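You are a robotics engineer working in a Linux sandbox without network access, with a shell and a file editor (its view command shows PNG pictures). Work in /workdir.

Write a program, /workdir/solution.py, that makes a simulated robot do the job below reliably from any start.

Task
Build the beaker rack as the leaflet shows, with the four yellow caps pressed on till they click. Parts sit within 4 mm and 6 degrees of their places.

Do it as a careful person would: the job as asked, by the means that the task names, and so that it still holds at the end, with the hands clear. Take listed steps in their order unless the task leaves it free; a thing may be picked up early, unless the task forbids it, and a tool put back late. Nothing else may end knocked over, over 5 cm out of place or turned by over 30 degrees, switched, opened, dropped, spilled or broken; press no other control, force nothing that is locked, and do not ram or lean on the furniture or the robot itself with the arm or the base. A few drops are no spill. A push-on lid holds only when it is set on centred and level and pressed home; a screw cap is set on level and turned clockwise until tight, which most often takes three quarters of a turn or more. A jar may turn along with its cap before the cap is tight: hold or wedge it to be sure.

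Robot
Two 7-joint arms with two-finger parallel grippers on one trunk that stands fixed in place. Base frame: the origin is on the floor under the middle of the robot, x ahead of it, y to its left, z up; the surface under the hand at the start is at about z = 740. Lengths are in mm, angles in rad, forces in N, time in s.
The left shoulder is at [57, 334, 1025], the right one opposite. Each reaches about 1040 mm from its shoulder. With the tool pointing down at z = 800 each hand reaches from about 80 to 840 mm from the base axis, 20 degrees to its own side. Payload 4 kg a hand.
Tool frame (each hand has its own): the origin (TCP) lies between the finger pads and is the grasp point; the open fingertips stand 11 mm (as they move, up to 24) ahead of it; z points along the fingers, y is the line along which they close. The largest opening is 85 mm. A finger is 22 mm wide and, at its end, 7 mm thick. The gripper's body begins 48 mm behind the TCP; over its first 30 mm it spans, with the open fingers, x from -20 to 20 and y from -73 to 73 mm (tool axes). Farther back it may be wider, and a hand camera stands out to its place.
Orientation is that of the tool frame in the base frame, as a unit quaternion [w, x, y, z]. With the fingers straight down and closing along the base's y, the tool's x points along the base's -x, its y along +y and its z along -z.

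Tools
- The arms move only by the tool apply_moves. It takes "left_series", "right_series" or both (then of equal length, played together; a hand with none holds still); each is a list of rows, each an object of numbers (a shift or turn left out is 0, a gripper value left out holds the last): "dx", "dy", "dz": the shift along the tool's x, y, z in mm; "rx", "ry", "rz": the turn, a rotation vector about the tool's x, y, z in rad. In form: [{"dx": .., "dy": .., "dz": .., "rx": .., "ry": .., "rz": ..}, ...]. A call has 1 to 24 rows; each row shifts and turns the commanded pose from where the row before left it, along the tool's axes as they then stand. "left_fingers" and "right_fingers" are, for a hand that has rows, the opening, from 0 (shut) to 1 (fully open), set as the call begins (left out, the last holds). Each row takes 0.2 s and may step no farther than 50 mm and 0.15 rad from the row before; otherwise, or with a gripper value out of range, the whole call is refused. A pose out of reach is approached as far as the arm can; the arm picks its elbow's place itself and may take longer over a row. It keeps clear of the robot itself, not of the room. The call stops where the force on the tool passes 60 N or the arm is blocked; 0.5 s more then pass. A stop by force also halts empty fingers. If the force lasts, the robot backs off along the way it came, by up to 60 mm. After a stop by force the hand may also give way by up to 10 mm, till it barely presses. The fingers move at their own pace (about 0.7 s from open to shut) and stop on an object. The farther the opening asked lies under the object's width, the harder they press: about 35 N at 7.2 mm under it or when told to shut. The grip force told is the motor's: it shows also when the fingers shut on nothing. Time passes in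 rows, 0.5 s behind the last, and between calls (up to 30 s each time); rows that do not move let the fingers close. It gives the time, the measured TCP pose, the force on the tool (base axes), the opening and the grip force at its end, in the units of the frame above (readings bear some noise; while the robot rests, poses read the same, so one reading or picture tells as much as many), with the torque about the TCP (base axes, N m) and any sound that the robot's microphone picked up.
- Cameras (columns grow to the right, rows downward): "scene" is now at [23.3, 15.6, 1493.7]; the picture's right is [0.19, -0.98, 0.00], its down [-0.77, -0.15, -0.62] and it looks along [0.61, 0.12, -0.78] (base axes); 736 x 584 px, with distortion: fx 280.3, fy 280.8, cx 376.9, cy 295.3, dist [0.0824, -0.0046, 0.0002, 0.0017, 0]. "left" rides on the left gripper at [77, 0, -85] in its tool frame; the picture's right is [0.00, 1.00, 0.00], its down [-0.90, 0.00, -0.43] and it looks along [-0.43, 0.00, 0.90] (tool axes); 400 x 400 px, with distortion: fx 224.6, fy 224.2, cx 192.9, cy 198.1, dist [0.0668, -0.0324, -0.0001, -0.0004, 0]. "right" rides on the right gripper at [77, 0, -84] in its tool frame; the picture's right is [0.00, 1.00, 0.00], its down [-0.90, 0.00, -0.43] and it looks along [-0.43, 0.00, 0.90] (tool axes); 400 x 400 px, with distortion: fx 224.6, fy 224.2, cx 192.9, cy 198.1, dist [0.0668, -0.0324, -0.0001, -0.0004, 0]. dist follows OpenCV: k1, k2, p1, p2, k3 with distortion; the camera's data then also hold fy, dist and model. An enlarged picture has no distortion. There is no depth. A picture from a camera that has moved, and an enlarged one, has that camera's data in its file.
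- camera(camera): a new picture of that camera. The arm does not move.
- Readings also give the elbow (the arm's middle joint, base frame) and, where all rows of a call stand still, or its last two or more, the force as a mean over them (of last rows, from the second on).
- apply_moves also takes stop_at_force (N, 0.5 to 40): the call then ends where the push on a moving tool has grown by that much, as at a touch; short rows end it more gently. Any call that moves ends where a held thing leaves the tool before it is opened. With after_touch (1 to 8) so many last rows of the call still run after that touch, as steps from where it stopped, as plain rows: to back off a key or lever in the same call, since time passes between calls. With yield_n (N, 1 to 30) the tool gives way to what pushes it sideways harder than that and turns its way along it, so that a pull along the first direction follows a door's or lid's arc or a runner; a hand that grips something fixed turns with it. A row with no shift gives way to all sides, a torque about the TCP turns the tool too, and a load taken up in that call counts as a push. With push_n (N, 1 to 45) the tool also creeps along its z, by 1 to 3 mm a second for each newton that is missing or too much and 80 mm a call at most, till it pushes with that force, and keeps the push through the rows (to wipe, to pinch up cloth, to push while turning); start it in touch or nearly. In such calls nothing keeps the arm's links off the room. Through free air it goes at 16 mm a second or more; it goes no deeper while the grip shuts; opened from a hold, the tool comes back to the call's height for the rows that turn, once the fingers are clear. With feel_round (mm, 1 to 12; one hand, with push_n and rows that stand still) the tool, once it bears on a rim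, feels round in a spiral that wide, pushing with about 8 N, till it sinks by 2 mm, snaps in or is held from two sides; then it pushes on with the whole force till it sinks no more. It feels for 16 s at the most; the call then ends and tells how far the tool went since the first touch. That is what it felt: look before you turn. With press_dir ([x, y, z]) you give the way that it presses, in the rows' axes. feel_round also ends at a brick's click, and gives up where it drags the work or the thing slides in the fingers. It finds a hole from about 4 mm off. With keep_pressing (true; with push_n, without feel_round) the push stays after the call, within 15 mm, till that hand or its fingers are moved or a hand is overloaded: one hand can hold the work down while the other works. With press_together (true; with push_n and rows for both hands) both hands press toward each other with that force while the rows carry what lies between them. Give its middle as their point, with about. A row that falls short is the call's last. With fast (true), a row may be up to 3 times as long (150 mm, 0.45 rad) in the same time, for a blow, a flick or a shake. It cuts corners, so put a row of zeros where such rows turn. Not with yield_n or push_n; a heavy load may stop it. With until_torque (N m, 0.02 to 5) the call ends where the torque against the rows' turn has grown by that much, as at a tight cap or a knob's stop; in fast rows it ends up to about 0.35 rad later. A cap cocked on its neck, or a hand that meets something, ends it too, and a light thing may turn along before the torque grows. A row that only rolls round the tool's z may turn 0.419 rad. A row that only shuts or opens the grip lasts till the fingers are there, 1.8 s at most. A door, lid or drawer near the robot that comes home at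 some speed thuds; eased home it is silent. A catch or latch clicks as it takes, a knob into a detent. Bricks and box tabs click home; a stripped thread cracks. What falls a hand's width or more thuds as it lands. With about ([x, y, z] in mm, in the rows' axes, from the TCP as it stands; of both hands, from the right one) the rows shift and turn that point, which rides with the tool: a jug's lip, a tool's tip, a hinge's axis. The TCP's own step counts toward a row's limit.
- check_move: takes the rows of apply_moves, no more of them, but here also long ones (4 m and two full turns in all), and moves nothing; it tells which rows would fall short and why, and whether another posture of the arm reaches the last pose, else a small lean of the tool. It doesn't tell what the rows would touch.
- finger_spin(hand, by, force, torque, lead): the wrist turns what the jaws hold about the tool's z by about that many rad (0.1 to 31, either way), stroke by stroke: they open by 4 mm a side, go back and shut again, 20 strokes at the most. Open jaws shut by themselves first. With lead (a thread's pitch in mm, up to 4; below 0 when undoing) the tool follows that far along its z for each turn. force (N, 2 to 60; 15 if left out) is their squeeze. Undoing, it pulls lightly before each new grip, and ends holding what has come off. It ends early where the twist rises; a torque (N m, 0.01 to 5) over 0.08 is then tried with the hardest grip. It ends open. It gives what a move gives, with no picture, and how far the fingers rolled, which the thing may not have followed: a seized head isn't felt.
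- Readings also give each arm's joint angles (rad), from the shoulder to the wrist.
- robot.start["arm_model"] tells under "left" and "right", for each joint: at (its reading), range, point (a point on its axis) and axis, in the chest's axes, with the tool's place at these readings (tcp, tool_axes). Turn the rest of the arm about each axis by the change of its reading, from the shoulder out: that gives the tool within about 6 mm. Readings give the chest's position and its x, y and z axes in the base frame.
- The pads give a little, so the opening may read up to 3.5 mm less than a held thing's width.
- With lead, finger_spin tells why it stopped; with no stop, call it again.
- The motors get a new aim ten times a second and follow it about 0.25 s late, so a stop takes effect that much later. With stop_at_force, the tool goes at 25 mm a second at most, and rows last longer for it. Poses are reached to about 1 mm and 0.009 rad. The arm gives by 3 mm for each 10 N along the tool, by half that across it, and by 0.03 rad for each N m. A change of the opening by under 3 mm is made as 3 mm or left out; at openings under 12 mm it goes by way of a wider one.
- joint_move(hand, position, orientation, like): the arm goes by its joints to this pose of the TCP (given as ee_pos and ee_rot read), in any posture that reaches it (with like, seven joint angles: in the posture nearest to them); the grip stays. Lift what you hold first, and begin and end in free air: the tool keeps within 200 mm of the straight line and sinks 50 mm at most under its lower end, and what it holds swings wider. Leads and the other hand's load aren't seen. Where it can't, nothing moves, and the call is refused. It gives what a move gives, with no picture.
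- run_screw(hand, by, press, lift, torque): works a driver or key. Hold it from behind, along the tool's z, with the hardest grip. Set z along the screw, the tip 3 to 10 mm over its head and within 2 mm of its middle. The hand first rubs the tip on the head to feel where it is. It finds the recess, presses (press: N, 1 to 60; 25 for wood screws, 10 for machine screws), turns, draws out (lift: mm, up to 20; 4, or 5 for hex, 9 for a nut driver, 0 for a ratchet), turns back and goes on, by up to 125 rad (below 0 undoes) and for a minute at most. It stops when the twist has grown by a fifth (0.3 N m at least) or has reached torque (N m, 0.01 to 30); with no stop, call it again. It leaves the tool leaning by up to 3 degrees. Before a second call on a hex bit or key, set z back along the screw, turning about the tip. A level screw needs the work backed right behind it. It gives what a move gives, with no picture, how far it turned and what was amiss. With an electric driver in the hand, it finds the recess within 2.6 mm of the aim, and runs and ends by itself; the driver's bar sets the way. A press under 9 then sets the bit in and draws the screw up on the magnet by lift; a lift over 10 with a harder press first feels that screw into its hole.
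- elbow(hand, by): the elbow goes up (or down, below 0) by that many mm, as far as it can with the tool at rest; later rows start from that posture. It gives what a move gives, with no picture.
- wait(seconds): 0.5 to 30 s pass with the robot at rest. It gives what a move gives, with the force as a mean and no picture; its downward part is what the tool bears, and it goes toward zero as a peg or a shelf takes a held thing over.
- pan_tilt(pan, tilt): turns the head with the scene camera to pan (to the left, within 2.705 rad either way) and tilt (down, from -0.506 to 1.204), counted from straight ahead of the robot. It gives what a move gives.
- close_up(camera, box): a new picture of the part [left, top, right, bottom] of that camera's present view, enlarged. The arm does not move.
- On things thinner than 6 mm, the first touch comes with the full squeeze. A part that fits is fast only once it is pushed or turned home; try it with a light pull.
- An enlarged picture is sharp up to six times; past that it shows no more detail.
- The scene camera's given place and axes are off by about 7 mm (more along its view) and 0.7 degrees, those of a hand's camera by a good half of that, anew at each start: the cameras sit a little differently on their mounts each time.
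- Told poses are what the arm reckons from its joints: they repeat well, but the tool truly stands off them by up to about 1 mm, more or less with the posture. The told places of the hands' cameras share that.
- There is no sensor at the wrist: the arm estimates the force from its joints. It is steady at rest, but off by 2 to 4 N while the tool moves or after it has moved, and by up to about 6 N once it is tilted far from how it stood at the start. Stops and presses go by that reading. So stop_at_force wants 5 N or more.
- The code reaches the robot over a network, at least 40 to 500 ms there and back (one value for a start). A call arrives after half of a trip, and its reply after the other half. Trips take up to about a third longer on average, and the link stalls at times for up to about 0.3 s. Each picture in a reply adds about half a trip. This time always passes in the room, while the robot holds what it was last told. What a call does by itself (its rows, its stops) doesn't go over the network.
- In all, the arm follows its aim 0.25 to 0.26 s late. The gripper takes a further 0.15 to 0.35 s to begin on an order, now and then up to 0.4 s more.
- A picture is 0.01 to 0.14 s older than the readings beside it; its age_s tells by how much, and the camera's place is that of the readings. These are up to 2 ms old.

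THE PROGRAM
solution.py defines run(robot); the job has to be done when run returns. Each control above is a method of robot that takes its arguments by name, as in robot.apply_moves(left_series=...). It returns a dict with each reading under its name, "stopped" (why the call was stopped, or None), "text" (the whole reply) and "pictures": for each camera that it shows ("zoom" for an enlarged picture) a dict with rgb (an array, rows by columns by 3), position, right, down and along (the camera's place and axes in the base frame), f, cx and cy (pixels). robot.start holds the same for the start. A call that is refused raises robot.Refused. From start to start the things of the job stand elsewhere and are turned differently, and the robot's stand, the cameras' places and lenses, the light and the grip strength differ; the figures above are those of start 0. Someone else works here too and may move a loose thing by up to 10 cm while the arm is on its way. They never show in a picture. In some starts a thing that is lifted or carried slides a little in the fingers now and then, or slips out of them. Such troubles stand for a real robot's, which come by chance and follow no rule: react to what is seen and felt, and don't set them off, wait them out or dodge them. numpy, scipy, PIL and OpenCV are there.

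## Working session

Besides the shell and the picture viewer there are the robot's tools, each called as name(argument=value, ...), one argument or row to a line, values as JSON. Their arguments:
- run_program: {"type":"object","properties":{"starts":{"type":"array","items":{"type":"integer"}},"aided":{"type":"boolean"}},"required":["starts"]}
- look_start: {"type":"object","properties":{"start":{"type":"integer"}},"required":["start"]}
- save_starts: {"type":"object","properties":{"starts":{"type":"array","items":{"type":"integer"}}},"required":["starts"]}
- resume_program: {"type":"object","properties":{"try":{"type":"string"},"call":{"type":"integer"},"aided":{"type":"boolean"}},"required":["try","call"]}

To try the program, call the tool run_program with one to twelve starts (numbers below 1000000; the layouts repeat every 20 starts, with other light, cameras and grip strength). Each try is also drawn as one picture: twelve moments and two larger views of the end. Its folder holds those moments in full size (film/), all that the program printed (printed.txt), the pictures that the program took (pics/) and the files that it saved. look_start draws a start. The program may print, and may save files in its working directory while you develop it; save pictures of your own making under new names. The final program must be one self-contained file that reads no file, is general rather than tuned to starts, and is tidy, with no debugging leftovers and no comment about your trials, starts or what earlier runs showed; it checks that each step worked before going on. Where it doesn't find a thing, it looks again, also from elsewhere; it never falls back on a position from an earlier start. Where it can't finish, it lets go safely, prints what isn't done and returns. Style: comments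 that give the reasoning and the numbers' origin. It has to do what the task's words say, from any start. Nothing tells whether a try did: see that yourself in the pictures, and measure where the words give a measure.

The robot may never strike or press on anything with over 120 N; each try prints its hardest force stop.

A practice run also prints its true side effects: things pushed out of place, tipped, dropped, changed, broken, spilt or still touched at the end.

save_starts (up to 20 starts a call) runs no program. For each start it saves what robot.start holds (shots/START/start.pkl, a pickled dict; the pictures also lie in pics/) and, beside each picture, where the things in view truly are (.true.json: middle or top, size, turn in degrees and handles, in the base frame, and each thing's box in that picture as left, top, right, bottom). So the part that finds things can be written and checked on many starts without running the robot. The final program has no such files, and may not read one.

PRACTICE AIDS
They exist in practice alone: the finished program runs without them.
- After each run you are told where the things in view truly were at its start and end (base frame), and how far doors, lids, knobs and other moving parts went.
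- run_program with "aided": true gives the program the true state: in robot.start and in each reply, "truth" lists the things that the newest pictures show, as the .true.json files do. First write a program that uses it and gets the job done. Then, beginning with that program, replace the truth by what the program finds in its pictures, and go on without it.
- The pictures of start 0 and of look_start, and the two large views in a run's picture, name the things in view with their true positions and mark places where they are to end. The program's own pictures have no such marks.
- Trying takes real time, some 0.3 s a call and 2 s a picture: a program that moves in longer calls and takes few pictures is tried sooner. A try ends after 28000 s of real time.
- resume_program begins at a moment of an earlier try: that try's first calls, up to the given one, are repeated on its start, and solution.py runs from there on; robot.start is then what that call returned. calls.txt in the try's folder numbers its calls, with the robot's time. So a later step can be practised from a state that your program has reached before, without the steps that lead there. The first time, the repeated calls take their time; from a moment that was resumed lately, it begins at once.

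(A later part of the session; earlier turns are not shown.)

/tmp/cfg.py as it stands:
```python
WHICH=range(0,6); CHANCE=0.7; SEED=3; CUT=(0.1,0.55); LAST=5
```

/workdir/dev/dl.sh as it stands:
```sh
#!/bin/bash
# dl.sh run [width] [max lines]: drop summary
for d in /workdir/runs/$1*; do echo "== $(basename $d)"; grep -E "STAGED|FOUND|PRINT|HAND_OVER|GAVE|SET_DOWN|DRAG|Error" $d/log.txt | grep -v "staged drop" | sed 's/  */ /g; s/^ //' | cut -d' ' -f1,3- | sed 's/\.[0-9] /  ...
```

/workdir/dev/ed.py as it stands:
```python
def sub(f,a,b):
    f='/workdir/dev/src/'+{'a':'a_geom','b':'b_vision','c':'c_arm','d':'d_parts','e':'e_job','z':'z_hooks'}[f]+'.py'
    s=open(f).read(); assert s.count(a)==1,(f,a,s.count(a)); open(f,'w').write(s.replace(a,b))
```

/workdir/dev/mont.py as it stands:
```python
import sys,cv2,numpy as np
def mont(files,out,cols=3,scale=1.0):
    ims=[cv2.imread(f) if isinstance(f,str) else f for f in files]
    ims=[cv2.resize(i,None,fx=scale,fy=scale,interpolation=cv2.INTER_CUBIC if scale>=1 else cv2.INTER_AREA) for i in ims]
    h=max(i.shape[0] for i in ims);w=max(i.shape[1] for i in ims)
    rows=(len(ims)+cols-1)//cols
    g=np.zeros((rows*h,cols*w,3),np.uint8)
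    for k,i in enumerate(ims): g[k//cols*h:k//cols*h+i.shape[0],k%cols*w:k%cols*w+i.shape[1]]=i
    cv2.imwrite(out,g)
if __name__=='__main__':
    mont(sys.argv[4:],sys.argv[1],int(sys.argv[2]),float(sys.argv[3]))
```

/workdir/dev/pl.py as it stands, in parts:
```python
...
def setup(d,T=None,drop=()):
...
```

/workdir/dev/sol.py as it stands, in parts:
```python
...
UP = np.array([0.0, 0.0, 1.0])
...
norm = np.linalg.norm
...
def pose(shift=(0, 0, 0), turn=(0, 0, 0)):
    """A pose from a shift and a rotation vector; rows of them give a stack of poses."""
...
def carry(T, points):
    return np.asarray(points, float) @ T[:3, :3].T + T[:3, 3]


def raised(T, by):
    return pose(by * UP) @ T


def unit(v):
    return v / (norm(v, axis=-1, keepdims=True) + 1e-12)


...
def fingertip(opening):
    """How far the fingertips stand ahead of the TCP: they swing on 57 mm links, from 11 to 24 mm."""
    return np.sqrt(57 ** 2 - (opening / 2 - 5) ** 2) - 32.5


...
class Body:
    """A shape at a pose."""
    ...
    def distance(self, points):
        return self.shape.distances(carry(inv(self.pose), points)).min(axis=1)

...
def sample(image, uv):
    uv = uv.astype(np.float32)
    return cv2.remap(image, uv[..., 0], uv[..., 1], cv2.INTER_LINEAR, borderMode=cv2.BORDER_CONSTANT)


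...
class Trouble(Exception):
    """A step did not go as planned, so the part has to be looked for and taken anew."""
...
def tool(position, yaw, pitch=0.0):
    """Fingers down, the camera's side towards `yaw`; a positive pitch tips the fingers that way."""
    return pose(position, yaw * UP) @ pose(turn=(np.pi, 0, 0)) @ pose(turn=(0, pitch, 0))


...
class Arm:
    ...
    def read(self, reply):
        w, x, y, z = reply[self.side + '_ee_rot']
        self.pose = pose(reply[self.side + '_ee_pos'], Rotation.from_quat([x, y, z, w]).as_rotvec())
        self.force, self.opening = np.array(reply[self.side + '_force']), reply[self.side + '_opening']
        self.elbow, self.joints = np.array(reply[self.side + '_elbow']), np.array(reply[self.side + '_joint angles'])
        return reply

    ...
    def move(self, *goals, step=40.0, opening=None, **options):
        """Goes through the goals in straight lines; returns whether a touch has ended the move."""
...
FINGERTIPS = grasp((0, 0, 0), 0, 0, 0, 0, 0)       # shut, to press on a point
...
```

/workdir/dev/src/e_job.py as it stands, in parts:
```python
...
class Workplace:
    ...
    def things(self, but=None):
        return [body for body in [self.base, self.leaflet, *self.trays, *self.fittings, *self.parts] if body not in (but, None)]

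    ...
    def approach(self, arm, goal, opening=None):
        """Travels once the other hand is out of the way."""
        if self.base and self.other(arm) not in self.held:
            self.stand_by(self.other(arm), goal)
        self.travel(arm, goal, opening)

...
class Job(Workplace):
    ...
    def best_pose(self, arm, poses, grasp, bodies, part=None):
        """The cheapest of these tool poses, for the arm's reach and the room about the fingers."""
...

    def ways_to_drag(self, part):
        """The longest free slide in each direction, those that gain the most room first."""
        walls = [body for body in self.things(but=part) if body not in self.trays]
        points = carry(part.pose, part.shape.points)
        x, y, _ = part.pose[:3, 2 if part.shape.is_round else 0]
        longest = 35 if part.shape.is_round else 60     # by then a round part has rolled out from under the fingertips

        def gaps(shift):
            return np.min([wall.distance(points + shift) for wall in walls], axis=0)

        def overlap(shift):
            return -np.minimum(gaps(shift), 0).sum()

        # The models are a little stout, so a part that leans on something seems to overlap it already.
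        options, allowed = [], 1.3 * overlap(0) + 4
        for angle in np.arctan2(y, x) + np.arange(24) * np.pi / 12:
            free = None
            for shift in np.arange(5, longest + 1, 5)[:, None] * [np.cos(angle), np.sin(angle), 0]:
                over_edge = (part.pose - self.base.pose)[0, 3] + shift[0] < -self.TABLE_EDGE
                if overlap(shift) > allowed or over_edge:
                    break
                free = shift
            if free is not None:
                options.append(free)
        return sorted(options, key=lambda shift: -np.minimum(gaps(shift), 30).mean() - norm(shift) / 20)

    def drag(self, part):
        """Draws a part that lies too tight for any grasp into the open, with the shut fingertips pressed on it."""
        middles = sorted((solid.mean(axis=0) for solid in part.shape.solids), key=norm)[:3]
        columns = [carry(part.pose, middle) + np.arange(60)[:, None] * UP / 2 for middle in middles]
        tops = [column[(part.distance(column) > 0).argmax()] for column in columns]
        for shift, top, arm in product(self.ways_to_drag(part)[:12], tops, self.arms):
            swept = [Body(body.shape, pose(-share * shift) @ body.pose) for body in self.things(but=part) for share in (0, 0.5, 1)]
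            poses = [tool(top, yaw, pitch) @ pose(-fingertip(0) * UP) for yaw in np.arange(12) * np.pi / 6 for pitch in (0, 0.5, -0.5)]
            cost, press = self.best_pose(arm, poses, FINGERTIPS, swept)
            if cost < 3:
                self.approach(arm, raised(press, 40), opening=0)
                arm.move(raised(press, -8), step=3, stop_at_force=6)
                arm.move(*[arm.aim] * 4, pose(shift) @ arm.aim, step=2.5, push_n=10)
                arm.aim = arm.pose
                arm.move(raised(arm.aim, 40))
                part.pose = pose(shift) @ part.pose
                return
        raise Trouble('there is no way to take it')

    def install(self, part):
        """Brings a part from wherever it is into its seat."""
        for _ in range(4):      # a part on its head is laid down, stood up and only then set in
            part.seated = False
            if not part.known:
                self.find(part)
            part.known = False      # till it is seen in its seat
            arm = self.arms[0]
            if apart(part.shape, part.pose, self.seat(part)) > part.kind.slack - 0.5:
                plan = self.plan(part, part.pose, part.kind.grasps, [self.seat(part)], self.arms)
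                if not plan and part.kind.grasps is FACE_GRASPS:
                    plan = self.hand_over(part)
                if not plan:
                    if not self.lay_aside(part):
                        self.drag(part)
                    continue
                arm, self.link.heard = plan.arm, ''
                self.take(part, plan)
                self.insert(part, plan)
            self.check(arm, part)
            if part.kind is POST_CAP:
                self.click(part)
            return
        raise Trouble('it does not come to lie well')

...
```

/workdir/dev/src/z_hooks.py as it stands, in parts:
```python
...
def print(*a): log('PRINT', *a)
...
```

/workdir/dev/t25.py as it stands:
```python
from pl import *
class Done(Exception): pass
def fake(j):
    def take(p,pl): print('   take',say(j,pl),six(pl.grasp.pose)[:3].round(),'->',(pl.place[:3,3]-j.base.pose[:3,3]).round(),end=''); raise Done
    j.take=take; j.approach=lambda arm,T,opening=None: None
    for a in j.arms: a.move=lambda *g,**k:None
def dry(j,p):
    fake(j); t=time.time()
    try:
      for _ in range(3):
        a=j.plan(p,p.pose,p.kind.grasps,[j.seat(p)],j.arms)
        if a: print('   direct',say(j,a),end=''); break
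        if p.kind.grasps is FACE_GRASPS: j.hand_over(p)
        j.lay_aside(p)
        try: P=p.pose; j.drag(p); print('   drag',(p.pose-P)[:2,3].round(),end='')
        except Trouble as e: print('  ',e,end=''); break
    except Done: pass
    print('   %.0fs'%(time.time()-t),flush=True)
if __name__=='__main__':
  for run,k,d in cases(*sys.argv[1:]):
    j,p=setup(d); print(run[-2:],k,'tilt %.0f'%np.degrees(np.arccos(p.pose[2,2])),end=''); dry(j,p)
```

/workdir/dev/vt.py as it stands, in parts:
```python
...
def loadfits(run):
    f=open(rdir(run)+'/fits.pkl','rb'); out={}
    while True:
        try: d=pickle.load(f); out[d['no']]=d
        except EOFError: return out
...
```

run_program(
  starts=[29,32,34],
  aided=true,
)

```text
start 29: the program ran to its end; ended at 931 s after 369 calls; force stops 0; side effects: none; picture: runs/027_start29/film.png
truly, at the start (base frame, mm): rack base middle [532.0, -113.0, 760.0], turned -86.0 degrees; lower divider middle [544.0, -306.0, 772.0], turned 1.0 degrees; upper divider middle [545.0, -408.0, 772.0], turned 1.0 degrees; lower divider middle [545.0, -340.0, 772.0], turned 1.0 degrees; upper divider middle [546.0, -442.0, 772.0], turned 1.0 degrees; lower divider middle [545.0, -374.0, 772.0], turned 1.0 degrees; upper divider middle [546.0, -476.0, 772.0], turned 1.0 degrees; top frame middle [509.0, 199.0, 754.0], turned -86.0 degrees; corner post middle [540.0, 267.0, 792.0], turned -86.0 degrees; corner post middle [543.0, 223.0, 792.0], turned -86.0 degrees; corner post middle [546.0, 179.0, 792.0], turned -86.0 degrees; corner post middle [548.0, 135.0, 792.0], turned -86.0 degrees; post cap middle [471.0, 262.0, 752.0], turned 94.0 degrees; post cap middle [473.0, 218.0, 752.0], turned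 94.0 degrees; post cap middle [476.0, 175.0, 752.0], turned 94.0 degrees; post cap middle [479.0, 131.0, 752.0], turned 94.0 degrees
truly, at the end (base frame, mm): rack base middle [444.0, -116.0, 760.0], turned -86.0 degrees; lower divider middle [522.0, -268.0, 750.0], turned 1.0 degrees; upper divider middle [542.0, -406.0, 772.0], turned 1.0 degrees; lower divider middle [445.0, -116.0, 773.0], turned 94.0 degrees; upper divider middle [543.0, -440.0, 772.0], turned 1.0 degrees; lower divider middle [388.0, -119.0, 773.0], turned -86.0 degrees; upper divider middle [543.0, -474.0, 772.0], turned 1.0 degrees; top frame middle [509.0, 199.0, 754.0], turned -86.0 degrees; corner post middle [540.0, 267.0, 792.0], turned -86.0 degrees; corner post middle [543.0, 223.0, 792.0], turned -86.0 degrees; corner post middle [546.0, 179.0, 792.0], turned -86.0 degrees; corner post middle [548.0, 135.0, 792.0], turned -86.0 degrees; post cap middle [471.0, 262.0, 752.0], turned 94.0 degrees; post cap middle [473.0, 218.0, 752.0], turned 94.0 degrees; post cap middle [476.0, 175.0, 752.0], turned 94.0 degrees; post cap middle [479.0, 131.0, 752.0], turned 94.0 degrees

start 32: the program ran to its end; ended at 685 s after 345 calls; force stops 0; side effects: none; picture: runs/027_start32/film.png
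truly, at the start (base frame, mm): rack base middle [593.0, -11.0, 760.0], turned -91.0 degrees; lower divider middle [544.0, -206.0, 772.0], turned 10.0 degrees; upper divider middle [562.0, -306.0, 772.0], turned 10.0 degrees; lower divider middle [550.0, -239.0, 772.0], turned 10.0 degrees; upper divider middle [568.0, -340.0, 772.0], turned 10.0 degrees; lower divider middle [556.0, -273.0, 772.0], turned 10.0 degrees; upper divider middle [573.0, -373.0, 772.0], turned 10.0 degrees; top frame middle [560.0, 300.0, 754.0], turned -90.0 degrees; corner post middle [595.0, 366.0, 792.0], turned -90.0 degrees; corner post middle [595.0, 322.0, 792.0], turned -90.0 degrees; corner post middle [595.0, 278.0, 792.0], turned -90.0 degrees; corner post middle [595.0, 234.0, 792.0], turned -90.0 degrees; post cap middle [525.0, 366.0, 752.0], turned 90.0 degrees; post cap middle [525.0, 322.0, 752.0], turned 90.0 degrees; post cap middle [525.0, 278.0, 752.0], turned 90.0 degrees; post cap middle [525.0, 234.0, 752.0], turned 90.0 degrees
truly, at the end (base frame, mm): rack base middle [594.0, -11.0, 760.0], turned -91.0 degrees; lower divider middle [651.0, -12.0, 773.0], turned 89.0 degrees; upper divider middle [595.0, 47.0, 773.0], turned -1.0 degrees; lower divider middle [594.0, -11.0, 773.0], turned 89.0 degrees; upper divider middle [595.0, -11.0, 773.0], turned -1.0 degrees; lower divider middle [537.0, -10.0, 773.0], turned -91.0 degrees; upper divider middle [594.0, -68.0, 773.0], turned -1.0 degrees; top frame middle [560.0, 300.0, 754.0], turned -90.0 degrees; corner post middle [595.0, 366.0, 792.0], turned -90.0 degrees; corner post middle [595.0, 322.0, 792.0], turned -90.0 degrees; corner post middle [595.0, 278.0, 792.0], turned -90.0 degrees; corner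 post middle [595.0, 234.0, 792.0], turned -90.0 degrees; post cap middle [525.0, 366.0, 752.0], turned 90.0 degrees; post cap middle [525.0, 322.0, 752.0], turned 90.0 degrees; post cap middle [525.0, 278.0, 752.0], turned 90.0 degrees; post cap middle [525.0, 234.0, 752.0], turned 90.0 degrees

start 34: the program ran to its end; ended at 540 s after 281 calls; force stops 0; side effects: none; picture: runs/027_start34/film.png
truly, at the start (base frame, mm): rack base middle [538.0, -62.0, 760.0], turned -89.0 degrees; lower divider middle [521.0, -266.0, 772.0], turned -5.0 degrees; upper divider middle [513.0, -367.0, 772.0], turned -5.0 degrees; lower divider middle [518.0, -300.0, 772.0], turned -5.0 degrees; upper divider middle [510.0, -401.0, 772.0], turned -5.0 degrees; lower divider middle [516.0, -334.0, 772.0], turned -5.0 degrees; upper divider middle [507.0, -435.0, 772.0], turned -5.0 degrees; top frame middle [514.0, 255.0, 754.0], turned -90.0 degrees; corner post middle [549.0, 321.0, 792.0], turned -90.0 degrees; corner post middle [549.0, 277.0, 792.0], turned -90.0 degrees; corner post middle [549.0, 233.0, 792.0], turned -90.0 degrees; corner post middle [549.0, 189.0, 792.0], turned -90.0 degrees; post cap middle [479.0, 321.0, 752.0], turned 90.0 degrees; post cap middle [479.0, 277.0, 752.0], turned 90.0 degrees; post cap middle [479.0, 233.0, 752.0], turned 90.0 degrees; post cap middle [479.0, 189.0, 752.0], turned 90.0 degrees
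truly, at the end (base frame, mm): rack base middle [538.0, -62.0, 760.0], turned -89.0 degrees; lower divider middle [595.0, -61.0, 773.0], turned 91.0 degrees; upper divider middle [537.0, -6.0, 773.0], turned 1.0 degrees; lower divider middle [538.0, -63.0, 773.0], turned 91.0 degrees; upper divider middle [539.0, -63.0, 773.0], turned 1.0 degrees; lower divider middle [481.0, -64.0, 773.0], turned -89.0 degrees; upper divider middle [540.0, -119.0, 773.0], turned 2.0 degrees; top frame middle [514.0, 255.0, 754.0], turned -90.0 degrees; corner post middle [549.0, 321.0, 792.0], turned -90.0 degrees; corner post middle [549.0, 277.0, 792.0], turned -90.0 degrees; corner post middle [549.0, 233.0, 792.0], turned -90.0 degrees; corner post middle [549.0, 189.0, 792.0], turned -90.0 degrees; post cap middle [479.0, 321.0, 752.0], turned 90.0 degrees; post cap middle [479.0, 277.0, 752.0], turned 90.0 degrees; post cap middle [479.0, 233.0, 752.0], turned 90.0 degrees; post cap middle [479.0, 189.0, 752.0], turned 90.0 degrees
```

```bash
cd /workdir/dev; ./dl.sh 027 75 22 | grep -v HAND_OVER
```

```text
== 027_start29
76 DROP 0
143 FOUND 545.3 -271.9 750.4 E [ 0.3 -0.9 -0.6] tilt 107.5/108
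143 DRAG grey 0 call 61
213 FOUND 526.1 -271.5 750.2 E [ 0.1 -0.5 0.2] tilt 107.3/108
213 DRAG grey 0 call 86
281 FOUND 525.5 -271.0 750.2 E [ 0.5 -0. 0.2] tilt 107.1/108
281 DRAG grey 0 call 111
357 FOUND 524.8 -271.2 750.3 E [-0.2 -0.2 0.3] tilt 107.4/108
357 DRAG grey 0 call 138
380 grey: it does not come to lie well
441 FOUND 524.3 -271.0 750.2 E [0.3 0. 0.2] tilt 107.3/108
441 DRAG grey 0 call 169
509 FOUND 524.1 -270.7 750.3 E [ 0.1 -0.7 0.3] tilt 107.3/108
509 DRAG grey 0 call 194
577 FOUND 523.1 -270.4 750.3 E [ 0.1 -0.4 0.3] tilt 107.3/108
== 027_start32
95 DROP 1
153 FOUND 551.2 -238.7 780.5 E [ 0.2 0.3 -0.5] tilt 5.0/5
195 DROP 2
253 FOUND 545.3 -220.9 762.3 E [0.3 0.1 0.3] tilt 89.6/90
326 DROP 3
383 FOUND 568.6 -227.1 762.0 E [ 0.6 -0.1 -0. ] tilt 89.3/90
453 DROP 4
515 FOUND 569.3 -267.9 762.1 E [0.3 0.1 0.1] tilt 89.5/90
582 DROP 5
643 FOUND 578.9 -305.2 773.0 E [-0.1 -0.2 1. ] tilt 0.7/0
685 The rack is built.
== 027_start34
122 DROP 2
179 FOUND 468.2 -188.2 784.7 E [ 0.2 -0.2 0.7] tilt 88.6/89
249 DROP 3
305 FOUND 512.4 -368.6 771.9 E [-0.6 -0.6 -0.1] tilt 0.1/0
346 DROP 4
403 FOUND 530.6 -261.1 772.2 E [-0.4 -0.1 0.2] tilt 0.1/0
443 DROP 5
499 FOUND 510.0 -389.0 784.0 E [-1. -1. -0.] tilt 20.5/21
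539 The rack is built.
```

```bash
cd /workdir/dev && grep -A3 DRAG ../runs/027_start29/log.txt | grep -E " call [0-9]+ (left|right)" | sed 's/  */ /g; s/stopped in row.*//' | cut -c1-90 | head -8; grep -E "fit BASE" ../runs/027_start29/log.txt | awk '$1>140' | sed 's/  */ /g' | cut -d' ' -f2,3,9-13 | awk '{k=int($5/10)} k!=p{print} {p=k}' | head; sed -n 60,66p ../runs/027_start29/calls.txt | tr '\n' ';'; grep -E "^(6[1-7]|8[6-9]|9[01]) " ../runs/027_start29/joints.txt | sed 's/ [-0-9.]* [-0-9.]* [-0-9.]* [-0-9.]* [-0-9.]* [-0-9.]* [-0-9.]* \[/ [/'; ls ../runs/027_start29/pics | sed -n 20,40p | tr '\n' ' '
```

```text
 159.5 109 call 63 right [545.7, -288.2, 777.4] F [0.8, -0.4, 2.1] 0.0 
 228.8 180 call 88 right [526.5, -286.9, 776.6] F [0.1, -1.1, 2.0] 0.0 
 301.0 288 call 114 right [525.6, -275.3, 780.0] F [0.8, -2.0, -0.1] 0.0 
 372.6 392 call 140 right [524.8, -287.3, 776.3] F [0.1, -1.1, 4.7] 0.0 
 457.0 512 call 171 right [524.8, -287.3, 776.3] F [1.2, 0.4, 2.3] 0.0 
 524.8 571 call 196 right [523.6, -286.7, 776.4] F [0.7, -0.9, 1.0] 0.0 
 593.5 637 call 221 right [523.5, -286.3, 776.4] F [0.6, 0.4, 1.3] 0.0 
 661.6 698 call 246 right [522.5, -285.8, 776.6] F [-0.8, 0.1, 0.3] 0.0 
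698.7 728 0.70 445.0 -116.0 759.2 |
708.8 740 272] q 0.56 444.6 -115.8
708.8 740 0.70 445.1 -116.0 759.1 |
747.7 769 291] q 0.55 444.7 -115.9
829.1 836 0.74 445.2 -116.2 758.7 |
832.6 841 331] q 0.53 444.1 -116.4
832.6 841 0.75 445.2 -116.2 758.5 |
842.6 850 338] q 0.53 444.2 -116.3
842.6 850 0.75 445.4 -116.2 758.6 |
872.0 866 348] q 0.57 444.7 -116.0
60 143.7 s apply_moves;61 143.9 s close_up;62 155.4 s apply_moves;63 159.5 s apply_moves;64 165.1 s apply_moves;65 166.6 s apply_moves;66 167.8 s apply_moves;62 right [545.3, -288.2, 822.1]
63 right [545.7, -288.2, 777.4]
64 right [501.2, -291.0, 776.8]
65 right [490.9, -291.3, 776.5]
66 right [485.8, -289.7, 810.2]
67 right [445.9, -367.0, 1045.9]
87 right [526.4, -286.4, 822.1]
88 right [526.5, -286.9, 776.6]
89 right [485.4, -287.1, 776.6]
90 right [471.9, -287.8, 776.2]
91 right [467.7, -286.0, 810.8]
024_zoom.png 026_zoom.json 026_zoom.png 029_zoom.json 029_zoom.png 033_zoom.json 033_zoom.png 053_zoom.json 053_zoom.png 054_zoom.json 054_zoom.png 055_zoom.json 055_zoom.png 057_zoom.json 057_zoom.png 058_zoom.json 058_zoom.png 059_zoom.json 059_zoom.png 063_zoom.json 063_zoom.png 
```

```bash
cd /workdir/dev && cat > /tmp/p.py <<'EOF'
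from ed import sub
s=open('src/e_job.py').read()
a=s.index("    def drag(self, part):"); b=s.index("    def install(self, part):")
s=s[:a]+'''    def nudge(self, part):
        """Slides a part that lies too tight for any grasp into the open, with the shut fingertips.

        They push it from behind. Where they find no room there, they press on its middle and roll or draw it.
        """
        points, middle = carry(part.pose, part.shape.points), part.pose[:3, 3]
        top = middle + np.arange(60)[:, None] * UP / 2
        top = top[np.flatnonzero(part.distance(top) < 3)[-1]] - 3 * UP
        for shift in self.ways_to_slide(part)[:10]:
            way = unit(shift)
            rear = points[points @ way < (points @ way).min() + 3]
            rear = sorted(rear, key=lambda point: abs(np.cross(way, point - middle)[2]) + point[2])[::len(rear) // 10 + 1]
            # A fingertip is 11 mm to its side; it starts 4 mm off, and reaches 3 mm under the edge that it pushes.
            tips = [(point - 15 * way - 3 * UP, True) for point in rear] + [(top, False)]
            for (tip, pushing), arm in product(tips, self.arms):
                stroke = shift + 4 * way if pushing else min(norm(shift), 35) * way     # by then a round part has rolled free
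                swept = [Body(body.shape, pose(-share * stroke) @ body.pose)
                         for body in self.things(but=part) for share in np.linspace(0, 1, 5)]
                poses = [tool(tip, np.arctan2(way[1], way[0]) + turn, pitch) @ pose(-fingertip(0) * UP)
                         for turn in np.arange(4) * np.pi / 2 for pitch in (0, 0.4, -0.4)]
                cost, start = self.best_pose(arm, poses, FINGERTIPS, swept, part if pushing else None)
                if cost < 3:
                    self.approach(arm, raised(start, 40), opening=0)
                    arm.move(raised(start, 0 if pushing else -8), step=3, stop_at_force=6)
                    arm.move(*[arm.aim] * 4, pose(stroke) @ arm.aim, step=3, **{'stop_at_force': 15} if pushing else {'push_n': 10})
                    arm.aim = arm.pose
                    arm.move(pose(-4 * way) @ arm.aim, raised(arm.aim, 40) if not pushing else pose(40 * UP - 4 * way) @ arm.aim)
                    part.pose = pose(stroke if pushing else stroke / 3) @ part.pose
                    return
        raise Trouble('there is no way to take it')

'''+s[b:]
open('src/e_job.py','w').write(s)
sub('e','''                    arm.move(pose(-4 * way) @ arm.aim, raised(arm.aim, 40) if not pushing else pose(40 * UP - 4 * way) @ arm.aim)
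''','''                    arm.move(raised(arm.aim, 40) if not pushing else pose(40 * UP - 15 * way) @ arm.aim, step=10)
''')
sub('e','''raised(arm.aim, 40) if not pushing else pose(40 * UP - 15 * way) @ arm.aim, step=10)''','''pose(40 * UP - 8 * way) @ arm.aim, step=10)''')
sub('e','def ways_to_drag(','def ways_to_slide(')
sub('e','self.drag(part)','self.nudge(part)')
sub('e','''        longest = 35 if part.shape.is_round else 60     # by then a round part has rolled out from under the fingertips
''','')
sub('e','np.arange(5, longest + 1, 5)','np.arange(5, 85, 5)')
sub('z',"'drag',","'nudge',")
EOF
python - < /tmp/p.py; ./build.sh; sed -i 's/j.drag(p)/j.nudge(p)/; s/j.approach=lambda arm,T,opening=None: None/j.approach=lambda arm,T,opening=None: print(" at",arm.side[0],carry(T,fingertip(0)*UP).round()-[0,0,40],end="")/' t25.py; sed -i 's/DRAG/NUDGE/' dl.sh
cat > /tmp/tr.py <<'EOF'
from t25 import *
for run,ks in eval(sys.argv[1]):
    F=loadfits(run)
    for k in ks:
        d=max(F[k+1],F[k+2],key=lambda x:x['res'][1]); j,p=setup(d); print(run[-2:],k,d['shape'],p.pose[:3,3].round(),end=''); dry(j,p)
EOF
cp /tmp/tr.py t31.py; (timeout 560 python t31.py "[('021_start21',(138,)),('021_start22',(159,)),('022_start21',(190,))]" > /tmp/o1 2>&1 &); timeout 560 python t31.py "[('026_start29',(30,)),('026_start32',(50,)),('026_start34',(72,115)),('025_start23',(208,))]" > /tmp/o2 2>&1; sleep 45; cat /tmp/o1 /tmp/o2 | sed 's/ -> \[.*\]//; s/  */ /g'
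```

```text
21 138 POST [541. 239. 752.] at l [541. 239. 761.] drag [-2. 12.] at r [539. 251. 761.] drag [-2. 12.] take 2.2 l w18 o24 z-20 tilt 5/0 [-21. 0. -20.] 157s
22 159 POST [515. 192. 749.] at l [578. 200. 745.] drag [-19. -1.] direct 2.6 r w10 o24 z35 tilt 45/45 26s
29 30 GREY [ 546. -268. 750.] at r [ 546. -268. 752.] drag [-12. -0.] at r [ 535. -268. 752.] drag [-12. -0.] at r [ 652. -282. 753.] drag [-84. -1.] 21s
32 50 GREY [ 573. -169. 753.] at r [ 702. -156. 749.] drag [-84. -8.] take 2.2 l w55 o70 z3 tilt 3/62 [101. 10. -3.] 6s
34 72 BLUE [ 515. -385. 779.] at r [ 515. -385. 783.] drag [ 1. 12.] take 1.0 r w56 o70 z-0 tilt 50/45 [ 30. -15. 0.] 23s
34 115 BLUE [ 519. -386. 773.] at r [ 647. -397. 761.] drag [-13. 4.] at r [ 377. -379. 761.] drag [14. 3.] at r [ 646. -395. 768.] drag [-70. 46.] 11s
23 208 CAP [675. 36. 755.] there is no way to take it 111s
```

```bash
cd /workdir/dev && python - <<'EOF'
import json,glob,cv2,numpy as np
names=set()
for s in range(20):
    f=glob.glob('/workdir/shots/%d/**/*scene*.true.json'%s,recursive=True)[0]; t=json.load(open(f))
    t=t if isinstance(t,list) else t.get('things',t)
    names|={x['name'] for x in t}
print(names)
from vt import *
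ims=[]
for s in (9,12,14,3,0,5):
    st=pickle.load(open('/workdir/shots/%d/start.pkl'%s,'rb')); p=st['pictures']['scene']
    t=json.load(open(glob.glob('/workdir/shots/%d/**/*scene*.true.json'%s,recursive=True)[0])); t=t if isinstance(t,list) else t.get('things',t)
    c=[x for x in t if x['name']=='rack base'][0]['centre']
    # plan view on the table plane
    g=np.stack(np.meshgrid(np.arange(400,-150,-2.),np.arange(430,-430,-2.),indexing='ij'),-1); P=np.dstack([g+c[:2],np.full(g.shape[:2],740)])
    L=(P-p['position'])@np.column_stack([p[k] for k in('right','down','along')]); x=L[...,:2]/L[...,2:]; r2=(x**2).sum(-1,keepdims=True)
    uv=x*(1+p['dist'][0]*r2+p['dist'][1]*r2**2)*p['f']+[p['cx'],p['cy']]
    im=sample(p['rgb'],uv)[:,:,::-1].copy(); cv2.rectangle(im,(50,0),(380,134),(0,0,255),1); ims.append(im)
cv2.imwrite('/tmp/a.png',np.vstack([np.hstack(ims[:3]),np.hstack(ims[3:])]))
EOF
```

```text
{'post cap', 'rack base', 'upper divider', 'corner post', 'top frame', 'lower divider'}
```

View /tmp/a.png

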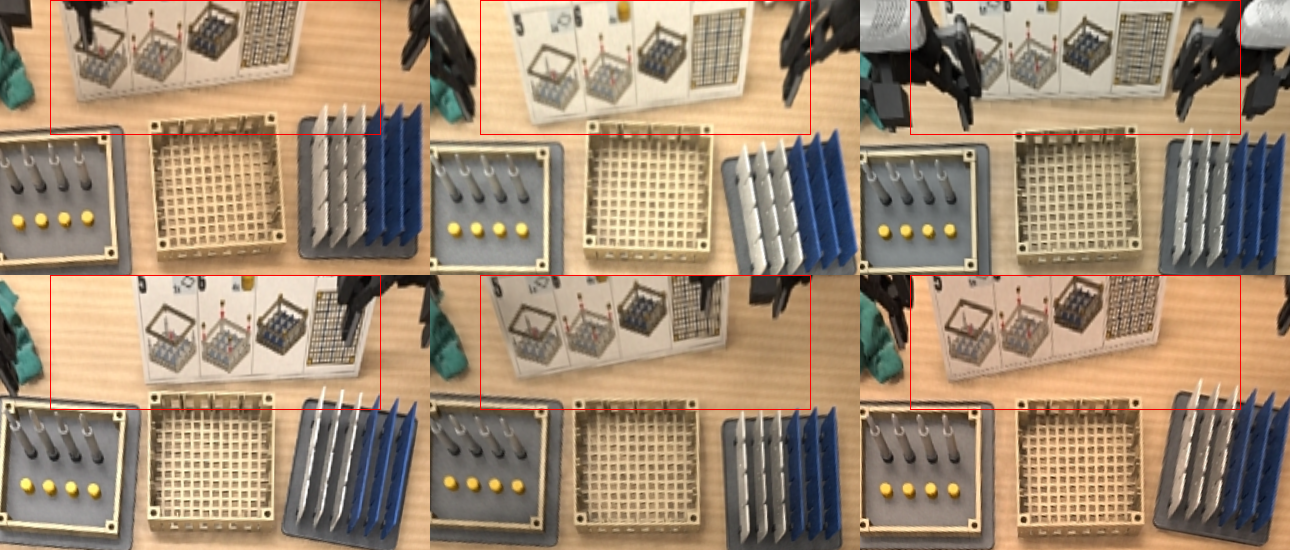

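```bash
cd /workdir/dev && cat > /tmp/p.py <<'EOF'
from ed import sub
s=open('src/e_job.py').read()
a=s.index("    def nudge(self, part):"); b=s.index("    def install(self, part):")
s=s[:a]+'''    def nudge(self, part):
        """Slides a part that lies too tight for any grasp into the open, with the shut fingertips.

        They push it from behind. Where they find no room there, they press on its middle and roll or draw it.
        """
        points, middle = carry(part.pose, part.shape.points), part.pose[:3, 3]
        column = middle + np.arange(120)[:, None] * UP / 2
        top = column[part.distance(column) < 3][-1] - 3 * UP
        # The leaflet mostly stands 50 mm farther back than its model, and the fingers come down by feel.
        around = [Body(b.shape, pose((45 * (b is self.leaflet), 0, 0)) @ b.pose) for b in self.things(but=part)]
        for shift in self.ways_to_slide(part)[:8]:
            way = unit(shift)
            rear = points[points @ way < (points @ way).min() + 3]
            rear = sorted(rear, key=lambda point: abs(np.cross(way, point - middle)[2]) + point[2])[::len(rear) // 8 + 1]
            # A fingertip spans 11 mm to its side; it starts 4 mm off, and 3 mm under the edge that it pushes.
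            # After 35 mm a round part has rolled out from under it, by a third of that.
            strokes = [(point - 15 * way - 3 * UP, shift + 4 * way, True) for point in rear]
            for (tip, stroke, pushing), arm in product(strokes + [(top, min(norm(shift), 35) * way, False)], self.arms):
                swept = [Body(b.shape, pose(-share * stroke) @ b.pose) for b in around for share in np.linspace(0, 1, 5)]
                poses = [tool(tip, np.arctan2(way[1], way[0]) + turn, pitch) @ pose(-fingertip(0) * UP)
                         for turn in np.arange(4) * np.pi / 2 for pitch in (0, 0.4, -0.4)]
                cost, start = self.best_pose(arm, poses, FINGERTIPS, swept, part if pushing else None)
                if cost < 3:
                    self.approach(arm, raised(start, 40), opening=0)
                    arm.move(raised(start, 0 if pushing else -8), step=3, stop_at_force=6)
                    feel = {'stop_at_force': 15} if pushing else {'push_n': 10}
                    arm.move(*[arm.aim] * 4, pose(stroke) @ arm.aim, step=3, **feel)
                    arm.aim = arm.pose
                    arm.move(pose(40 * UP - 8 * way) @ arm.aim, step=10)
                    part.pose = pose(shift if pushing else stroke / 3) @ part.pose
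                    return
        raise Trouble('there is no way to take it')

'''+s[b:]
open('src/e_job.py','w').write(s)
EOF
python - < /tmp/p.py; ./build.sh;  timeout 560 python t31.py "[('026_start29',(30,)),('027_start29',(34,))]" 2>&1 | tail -3 | cut -c1-200; printf 'WHICH=range(0,6); CHANCE=0.7; SEED=3; CUT=(0.2,0.55); LAST=5\n' > /tmp/cfg.py; ./build.sh /tmp/cfg.py drop.py
```

```text
29 30 GREY [ 546. -268.  750.] at r [ 675. -258.  742.]   drag [-80.  -1.]   take 1.6 l w56 o70 z1 tilt 4/56 [85. 13. -3.] -> [  1. 178. 167.]   2s
29 34 GREY [ 545. -272.  750.] at r [ 674. -268.  749.]   drag [-80.  -1.] at r [ 594. -269.  749.]   drag [-80.  -1.]   take 2.2 l w55 o70 z3 tilt 0/62 [85. 10. -3.] -> [ 89. 100. 165.]   3s
```

run_program(
  starts=[29,35,36],
  aided=true,
)

```text
start 29: the program ran to its end; ended at 1229 s after 519 calls; force stops 0; side effects: none; picture: runs/028_start29/film.png
truly, at the start (base frame, mm): rack base middle [532.0, -113.0, 760.0], turned -86.0 degrees; lower divider middle [544.0, -306.0, 772.0], turned 1.0 degrees; upper divider middle [545.0, -408.0, 772.0], turned 1.0 degrees; lower divider middle [545.0, -340.0, 772.0], turned 1.0 degrees; upper divider middle [546.0, -442.0, 772.0], turned 1.0 degrees; lower divider middle [545.0, -374.0, 772.0], turned 1.0 degrees; upper divider middle [546.0, -476.0, 772.0], turned 1.0 degrees; top frame middle [509.0, 199.0, 754.0], turned -86.0 degrees; corner post middle [540.0, 267.0, 792.0], turned -86.0 degrees; corner post middle [543.0, 223.0, 792.0], turned -86.0 degrees; corner post middle [546.0, 179.0, 792.0], turned -86.0 degrees; corner post middle [548.0, 135.0, 792.0], turned -86.0 degrees; post cap middle [471.0, 262.0, 752.0], turned 94.0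 degrees; post cap middle [473.0, 218.0, 752.0], turned 94.0 degrees; post cap middle [476.0, 175.0, 752.0], turned 94.0 degrees; post cap middle [479.0, 131.0, 752.0], turned 94.0 degrees
truly, at the end (base frame, mm): rack base middle [531.0, -76.0, 760.0], turned -92.0 degrees; lower divider middle [588.0, -77.0, 773.0], turned -92.0 degrees; upper divider middle [463.0, -262.0, 742.0], turned 3.0 degrees; lower divider middle [531.0, -75.0, 773.0], turned 88.0 degrees; upper divider middle [531.0, -75.0, 773.0], turned -2.0 degrees; lower divider middle [474.0, -74.0, 773.0], turned -92.0 degrees; upper divider middle [529.0, -133.0, 773.0], turned -1.0 degrees; top frame middle [509.0, 199.0, 754.0], turned -87.0 degrees; corner post middle [540.0, 267.0, 792.0], turned -87.0 degrees; corner post middle [543.0, 223.0, 792.0], turned -87.0 degrees; corner post middle [546.0, 179.0, 792.0], turned -87.0 degrees; corner post middle [548.0, 135.0, 792.0], turned -87.0 degrees; post cap middle [471.0, 263.0, 752.0], turned 93.0 degrees; post cap middle [473.0, 219.0, 752.0], turned 93.0 degrees; post cap middle [476.0, 175.0, 752.0], turned 93.0 degrees; post cap middle [478.0, 131.0, 752.0], turned 93.0 degrees

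start 35: the program ran to its end; ended at 767 s after 326 calls; force stops 0; side effects: none; picture: runs/028_start35/film.png
truly, at the start (base frame, mm): rack base middle [469.0, -98.0, 760.0], turned -91.0 degrees; lower divider middle [412.0, -312.0, 772.0], turned 16.0 degrees; upper divider middle [439.0, -410.0, 772.0], turned 16.0 degrees; lower divider middle [421.0, -345.0, 772.0], turned 16.0 degrees; upper divider middle [449.0, -443.0, 772.0], turned 16.0 degrees; lower divider middle [430.0, -378.0, 772.0], turned 16.0 degrees; upper divider middle [458.0, -476.0, 772.0], turned 16.0 degrees; top frame middle [476.0, 201.0, 754.0], turned -95.0 degrees; corner post middle [516.0, 263.0, 792.0], turned -95.0 degrees; corner post middle [512.0, 220.0, 792.0], turned -95.0 degrees; corner post middle [508.0, 176.0, 792.0], turned -95.0 degrees; corner post middle [505.0, 132.0, 792.0], turned -95.0 degrees; post cap middle [447.0, 270.0, 752.0], turned 85.0 degrees; post cap middle [443.0, 226.0, 752.0], turned 85.0 degrees; post cap middle [439.0, 182.0, 752.0], turned 85.0 degrees; post cap middle [435.0, 138.0, 752.0], turned 85.0 degrees
truly, at the end (base frame, mm): rack base middle [469.0, -95.0, 760.0], turned -90.0 degrees; lower divider middle [526.0, -95.0, 773.0], turned 89.0 degrees; upper divider middle [470.0, -37.0, 773.0], turned 0.0 degrees; lower divider middle [469.0, -95.0, 773.0], turned 89.0 degrees; upper divider middle [470.0, -94.0, 773.0], turned 180.0 degrees; lower divider middle [412.0, -94.0, 773.0], turned 89.0 degrees; upper divider middle [469.0, -152.0, 773.0], turned 0.0 degrees; top frame middle [476.0, 201.0, 754.0], turned -95.0 degrees; corner post middle [516.0, 263.0, 792.0], turned -95.0 degrees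; corner post middle [512.0, 220.0, 792.0], turned -95.0 degrees; corner post middle [508.0, 176.0, 792.0], turned -95.0 degrees; corner post middle [505.0, 132.0, 792.0], turned -95.0 degrees; post cap middle [447.0, 270.0, 752.0], turned 85.0 degrees; post cap middle [443.0, 226.0, 752.0], turned 85.0 degrees; post cap middle [439.0, 182.0, 752.0], turned 85.0 degrees; post cap middle [435.0, 138.0, 752.0], turned 85.0 degrees

start 36: the program ran to its end; ended at 806 s after 390 calls; force stops 0; side effects: none; picture: runs/028_start36/film.png
truly, at the start (base frame, mm): rack base middle [459.0, -114.0, 760.0], turned -93.0 degrees; lower divider middle [420.0, -318.0, 772.0], turned 10.0 degrees; upper divider middle [437.0, -419.0, 772.0], turned 10.0 degrees; lower divider middle [425.0, -352.0, 772.0], turned 10.0 degrees; upper divider middle [443.0, -452.0, 772.0], turned 10.0 degrees; lower divider middle [431.0, -385.0, 772.0], turned 10.0 degrees; upper divider middle [448.0, -486.0, 772.0], turned 10.0 degrees; top frame middle [467.0, 192.0, 754.0], turned -91.0 degrees; corner post middle [504.0, 257.0, 792.0], turned -91.0 degrees; corner post middle [503.0, 213.0, 792.0], turned -91.0 degrees; corner post middle [502.0, 169.0, 792.0], turned -91.0 degrees; corner post middle [501.0, 125.0, 792.0], turned -91.0 degrees; post cap middle [434.0, 258.0, 752.0], turned 89.0 degrees; post cap middle [433.0, 214.0, 752.0], turned 89.0 degrees; post cap middle [432.0, 170.0, 752.0], turned 89.0 degrees; post cap middle [431.0, 126.0, 752.0], turned 89.0 degrees
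truly, at the end (base frame, mm): rack base middle [458.0, -114.0, 760.0], turned -93.0 degrees; lower divider middle [515.0, -116.0, 773.0], turned -93.0 degrees; upper divider middle [461.0, -56.0, 773.0], turned -3.0 degrees; lower divider middle [459.0, -113.0, 773.0], turned 87.0 degrees; upper divider middle [459.0, -113.0, 773.0], turned -3.0 degrees; lower divider middle [402.0, -111.0, 773.0], turned -93.0 degrees; upper divider middle [457.0, -170.0, 773.0], turned -3.0 degrees; top frame middle [467.0, 192.0, 754.0], turned -91.0 degrees; corner post middle [504.0, 257.0, 792.0], turned -91.0 degrees; corner post middle [503.0, 213.0, 792.0], turned -91.0 degrees; corner post middle [502.0, 169.0, 792.0], turned -91.0 degrees; corner post middle [501.0, 125.0, 792.0], turned -91.0 degrees; post cap middle [434.0, 258.0, 752.0], turned 89.0 degrees; post cap middle [433.0, 214.0, 752.0], turned 89.0 degrees; post cap middle [432.0, 170.0, 752.0], turned 89.0 degrees; post cap middle [431.0, 126.0, 752.0], turned 89.0 degrees
```

```bash
cd /workdir/dev && ls . src ../runs | head -120; wc -l src/*; cat dl.sh
```

```text
.:
aided1.py
aided2.py
aided3.py
all0.png
all1.png
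arm.py
build.sh
calib0.py
dl.sh
drop.py
ed.py
fm.py
lc.npy
lg.sh
lib0.py
lib1.py
m.png
m2.png
meas.py
meas2.py
mont.py
pl.py
rc.npy
rs.py
show.py
sol.py
src
sum3.py
t1.py
t10.py
t11.py
t12.py
t13.py
t14.py
t15.py
t16.py
t17.py
t18.py
t19.py
t2.py
t20.py
t21.py
t22.py
t23.py
t24.py
t25.py
t26.py
t27.py
t28.py
t3.py
t30.py
t31.py
t4.py
vt.py

../runs:
002_start0
003_start0
004_start0
005_start0
006_start0
007_start0
008_start0
009_start0
010_start1
010_start15
010_start17
010_start2
010_start3
010_start5
011_start10
011_start11
011_start17
011_start2
011_start4
011_start5
011_start6
011_start7
011_start8
011_start9
012_start0
013_start0
014_start0
015_start0
015_start3
015_start6
015_start9
016_start0
017_start12
017_start13
017_start14
017_start16
017_start18
017_start19
017_start3
017_start5
017_start9
018_start14
019_start13
020_start20
020_start21
020_start22
020_start24
020_start26
020_start27
020_start28
020_start30
020_start31
020_start33
021_start21
021_start22
021_start31
022_start21
022_start22
022_start31
023_start21
024_start20
025_start23
025_start25
  267 src/a_geom.py
  327 src/b_vision.py
  149 src/c_arm.py
  103 src/d_parts.py
  586 src/e_job.py
   72 src/z_hooks.py
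 1504 total
#!/bin/bash
# dl.sh run [width] [max lines]: drop summary
for d in /workdir/runs/$1*; do echo "== $(basename $d)"; grep -E "STAGED|FOUND|PRINT|HAND_OVER|GAVE|SET_DOWN|NUDGE|Error" $d/log.txt | grep -v "staged drop" | sed 's/  */ /g; s/^ //' | cut -d' ' -f1,3- | sed 's/\.[0-9] / /; s/ | .* ERR/ E/; s/yaw [-0-9.]* //; s/ divider//; s/stopped in row/SR/; s/; the comm.*//; s/STAGED DROP \([0-9]*\).*/DROP \1/; s/None None //; s/PRINT //' | cut -c1-${2:-90} | head -${3:-30}; done
```

```bash
cd /workdir/dev && ./dl.sh 028 170 90
```

```text
== 028_start29
77 DROP 0
139 FOUND 580.0 -268.3 749.6 E [-0. -0.3 -0.4] tilt 105.5/106
139 HAND_OVER grey 0 call 57
139 NUDGE grey 0 call 57
211 FOUND 544.3 -244.4 742.3 E [ 0.3 -0.4 0.3] tilt 90.6/90
211 HAND_OVER grey 0 call 84
211 NUDGE grey 0 call 84
278 FOUND 528.3 -224.0 742.5 E [ 0.3 -0. 0.5] tilt 89.1/90
278 HAND_OVER grey 0 call 108
278 NUDGE grey 0 call 108
344 FOUND 498.1 -231.1 742.5 E [ 0.1 -0.1 0.5] tilt 89.2/90
344 HAND_OVER grey 0 call 132
344 NUDGE grey 0 call 132
368 grey: it does not come to lie well
430 FOUND 417.6 -228.3 742.3 E [ 0.6 -0.3 0.3] tilt 89.5/90
430 HAND_OVER grey 0 call 163
542 DROP 2
603 FOUND 531.6 -261.1 748.6 E [ 0.6 -0.1 -0.4] tilt 97.8/98
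603 HAND_OVER grey 2 call 246
680 DROP 3
741 FOUND 540.9 -234.6 742.1 E [-0.1 -0.6 0.1] tilt 89.9/90
741 HAND_OVER blue 3 call 310
741 NUDGE blue 3 call 310
809 FOUND 461.0 -232.5 742.1 E [ 0. -0.5 0.1] tilt 90.0/90
809 HAND_OVER blue 3 call 335
834 blue: the fingers missed it
897 FOUND 462.3 -249.4 743.2 E [ 0.3 -0.4 1.2] tilt 90.6/90
897 HAND_OVER blue 3 call 368
922 blue: the fingers missed it
951 DROP 4
1011 FOUND 549.3 -365.7 761.6 E [ 0.3 -0.7 -0.4] tilt 90.2/90
1011 HAND_OVER blue 4 call 416
1088 DROP 5
1154 FOUND 554.6 -313.1 761.6 E [ 0.6 -0.1 -0.4] tilt 90.6/90
1154 HAND_OVER blue 5 call 483
1228 Not done: blue, post, post, post, post, top frame, cap, cap, cap, cap
== 028_start35
56 base: out of reach
167 DROP 1
236 FOUND 425.3 -330.1 782.2 E [-0.7 0.9 1.2] tilt 4.7/5
318 DROP 3
384 FOUND 438.1 -307.6 763.2 E [-0.9 0.4 1.2] tilt 90.0/90
384 HAND_OVER blue 3 call 165
463 DROP 4
533 FOUND 461.2 -262.7 754.0 E [-0.8 1.3 1. ] tilt 110.8/110
533 HAND_OVER blue 4 call 228
620 DROP 5
690 FOUND 442.8 -409.9 763.5 E [-0.2 1.1 1.5] tilt 89.8/90
690 HAND_OVER blue 5 call 294
766 The rack is built.
== 028_start36
50 base: out of reach
125 DROP 0
189 FOUND 453.0 -278.9 764.6 E [-0. -0.9 -0.4] tilt 70.0/69
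189 HAND_OVER grey 0 call 74
207 grey: it has slipped out
265 FOUND 464.8 -280.8 766.6 E [-0.2 -0.8 -0.4] tilt 73.0/72
265 HAND_OVER grey 0 call 108
364 DROP 2
421 FOUND 419.4 -333.8 762.3 E [ 0.4 -0.8 0.3] tilt 90.8/90
421 HAND_OVER grey 2 call 193
495 DROP 3
563 FOUND 453.0 -213.8 801.6 E [-0. -0.8 -0.4] tilt 42.3/43
606 DROP 4
665 FOUND 449.5 -344.2 774.5 E [ 0.5 -0.2 -0.5] tilt 1.5/2
706 DROP 5
762 FOUND 448.6 -443.4 771.6 E [ 0.6 -0.4 -0.4] tilt 0.4/0
806 The rack is built.
```

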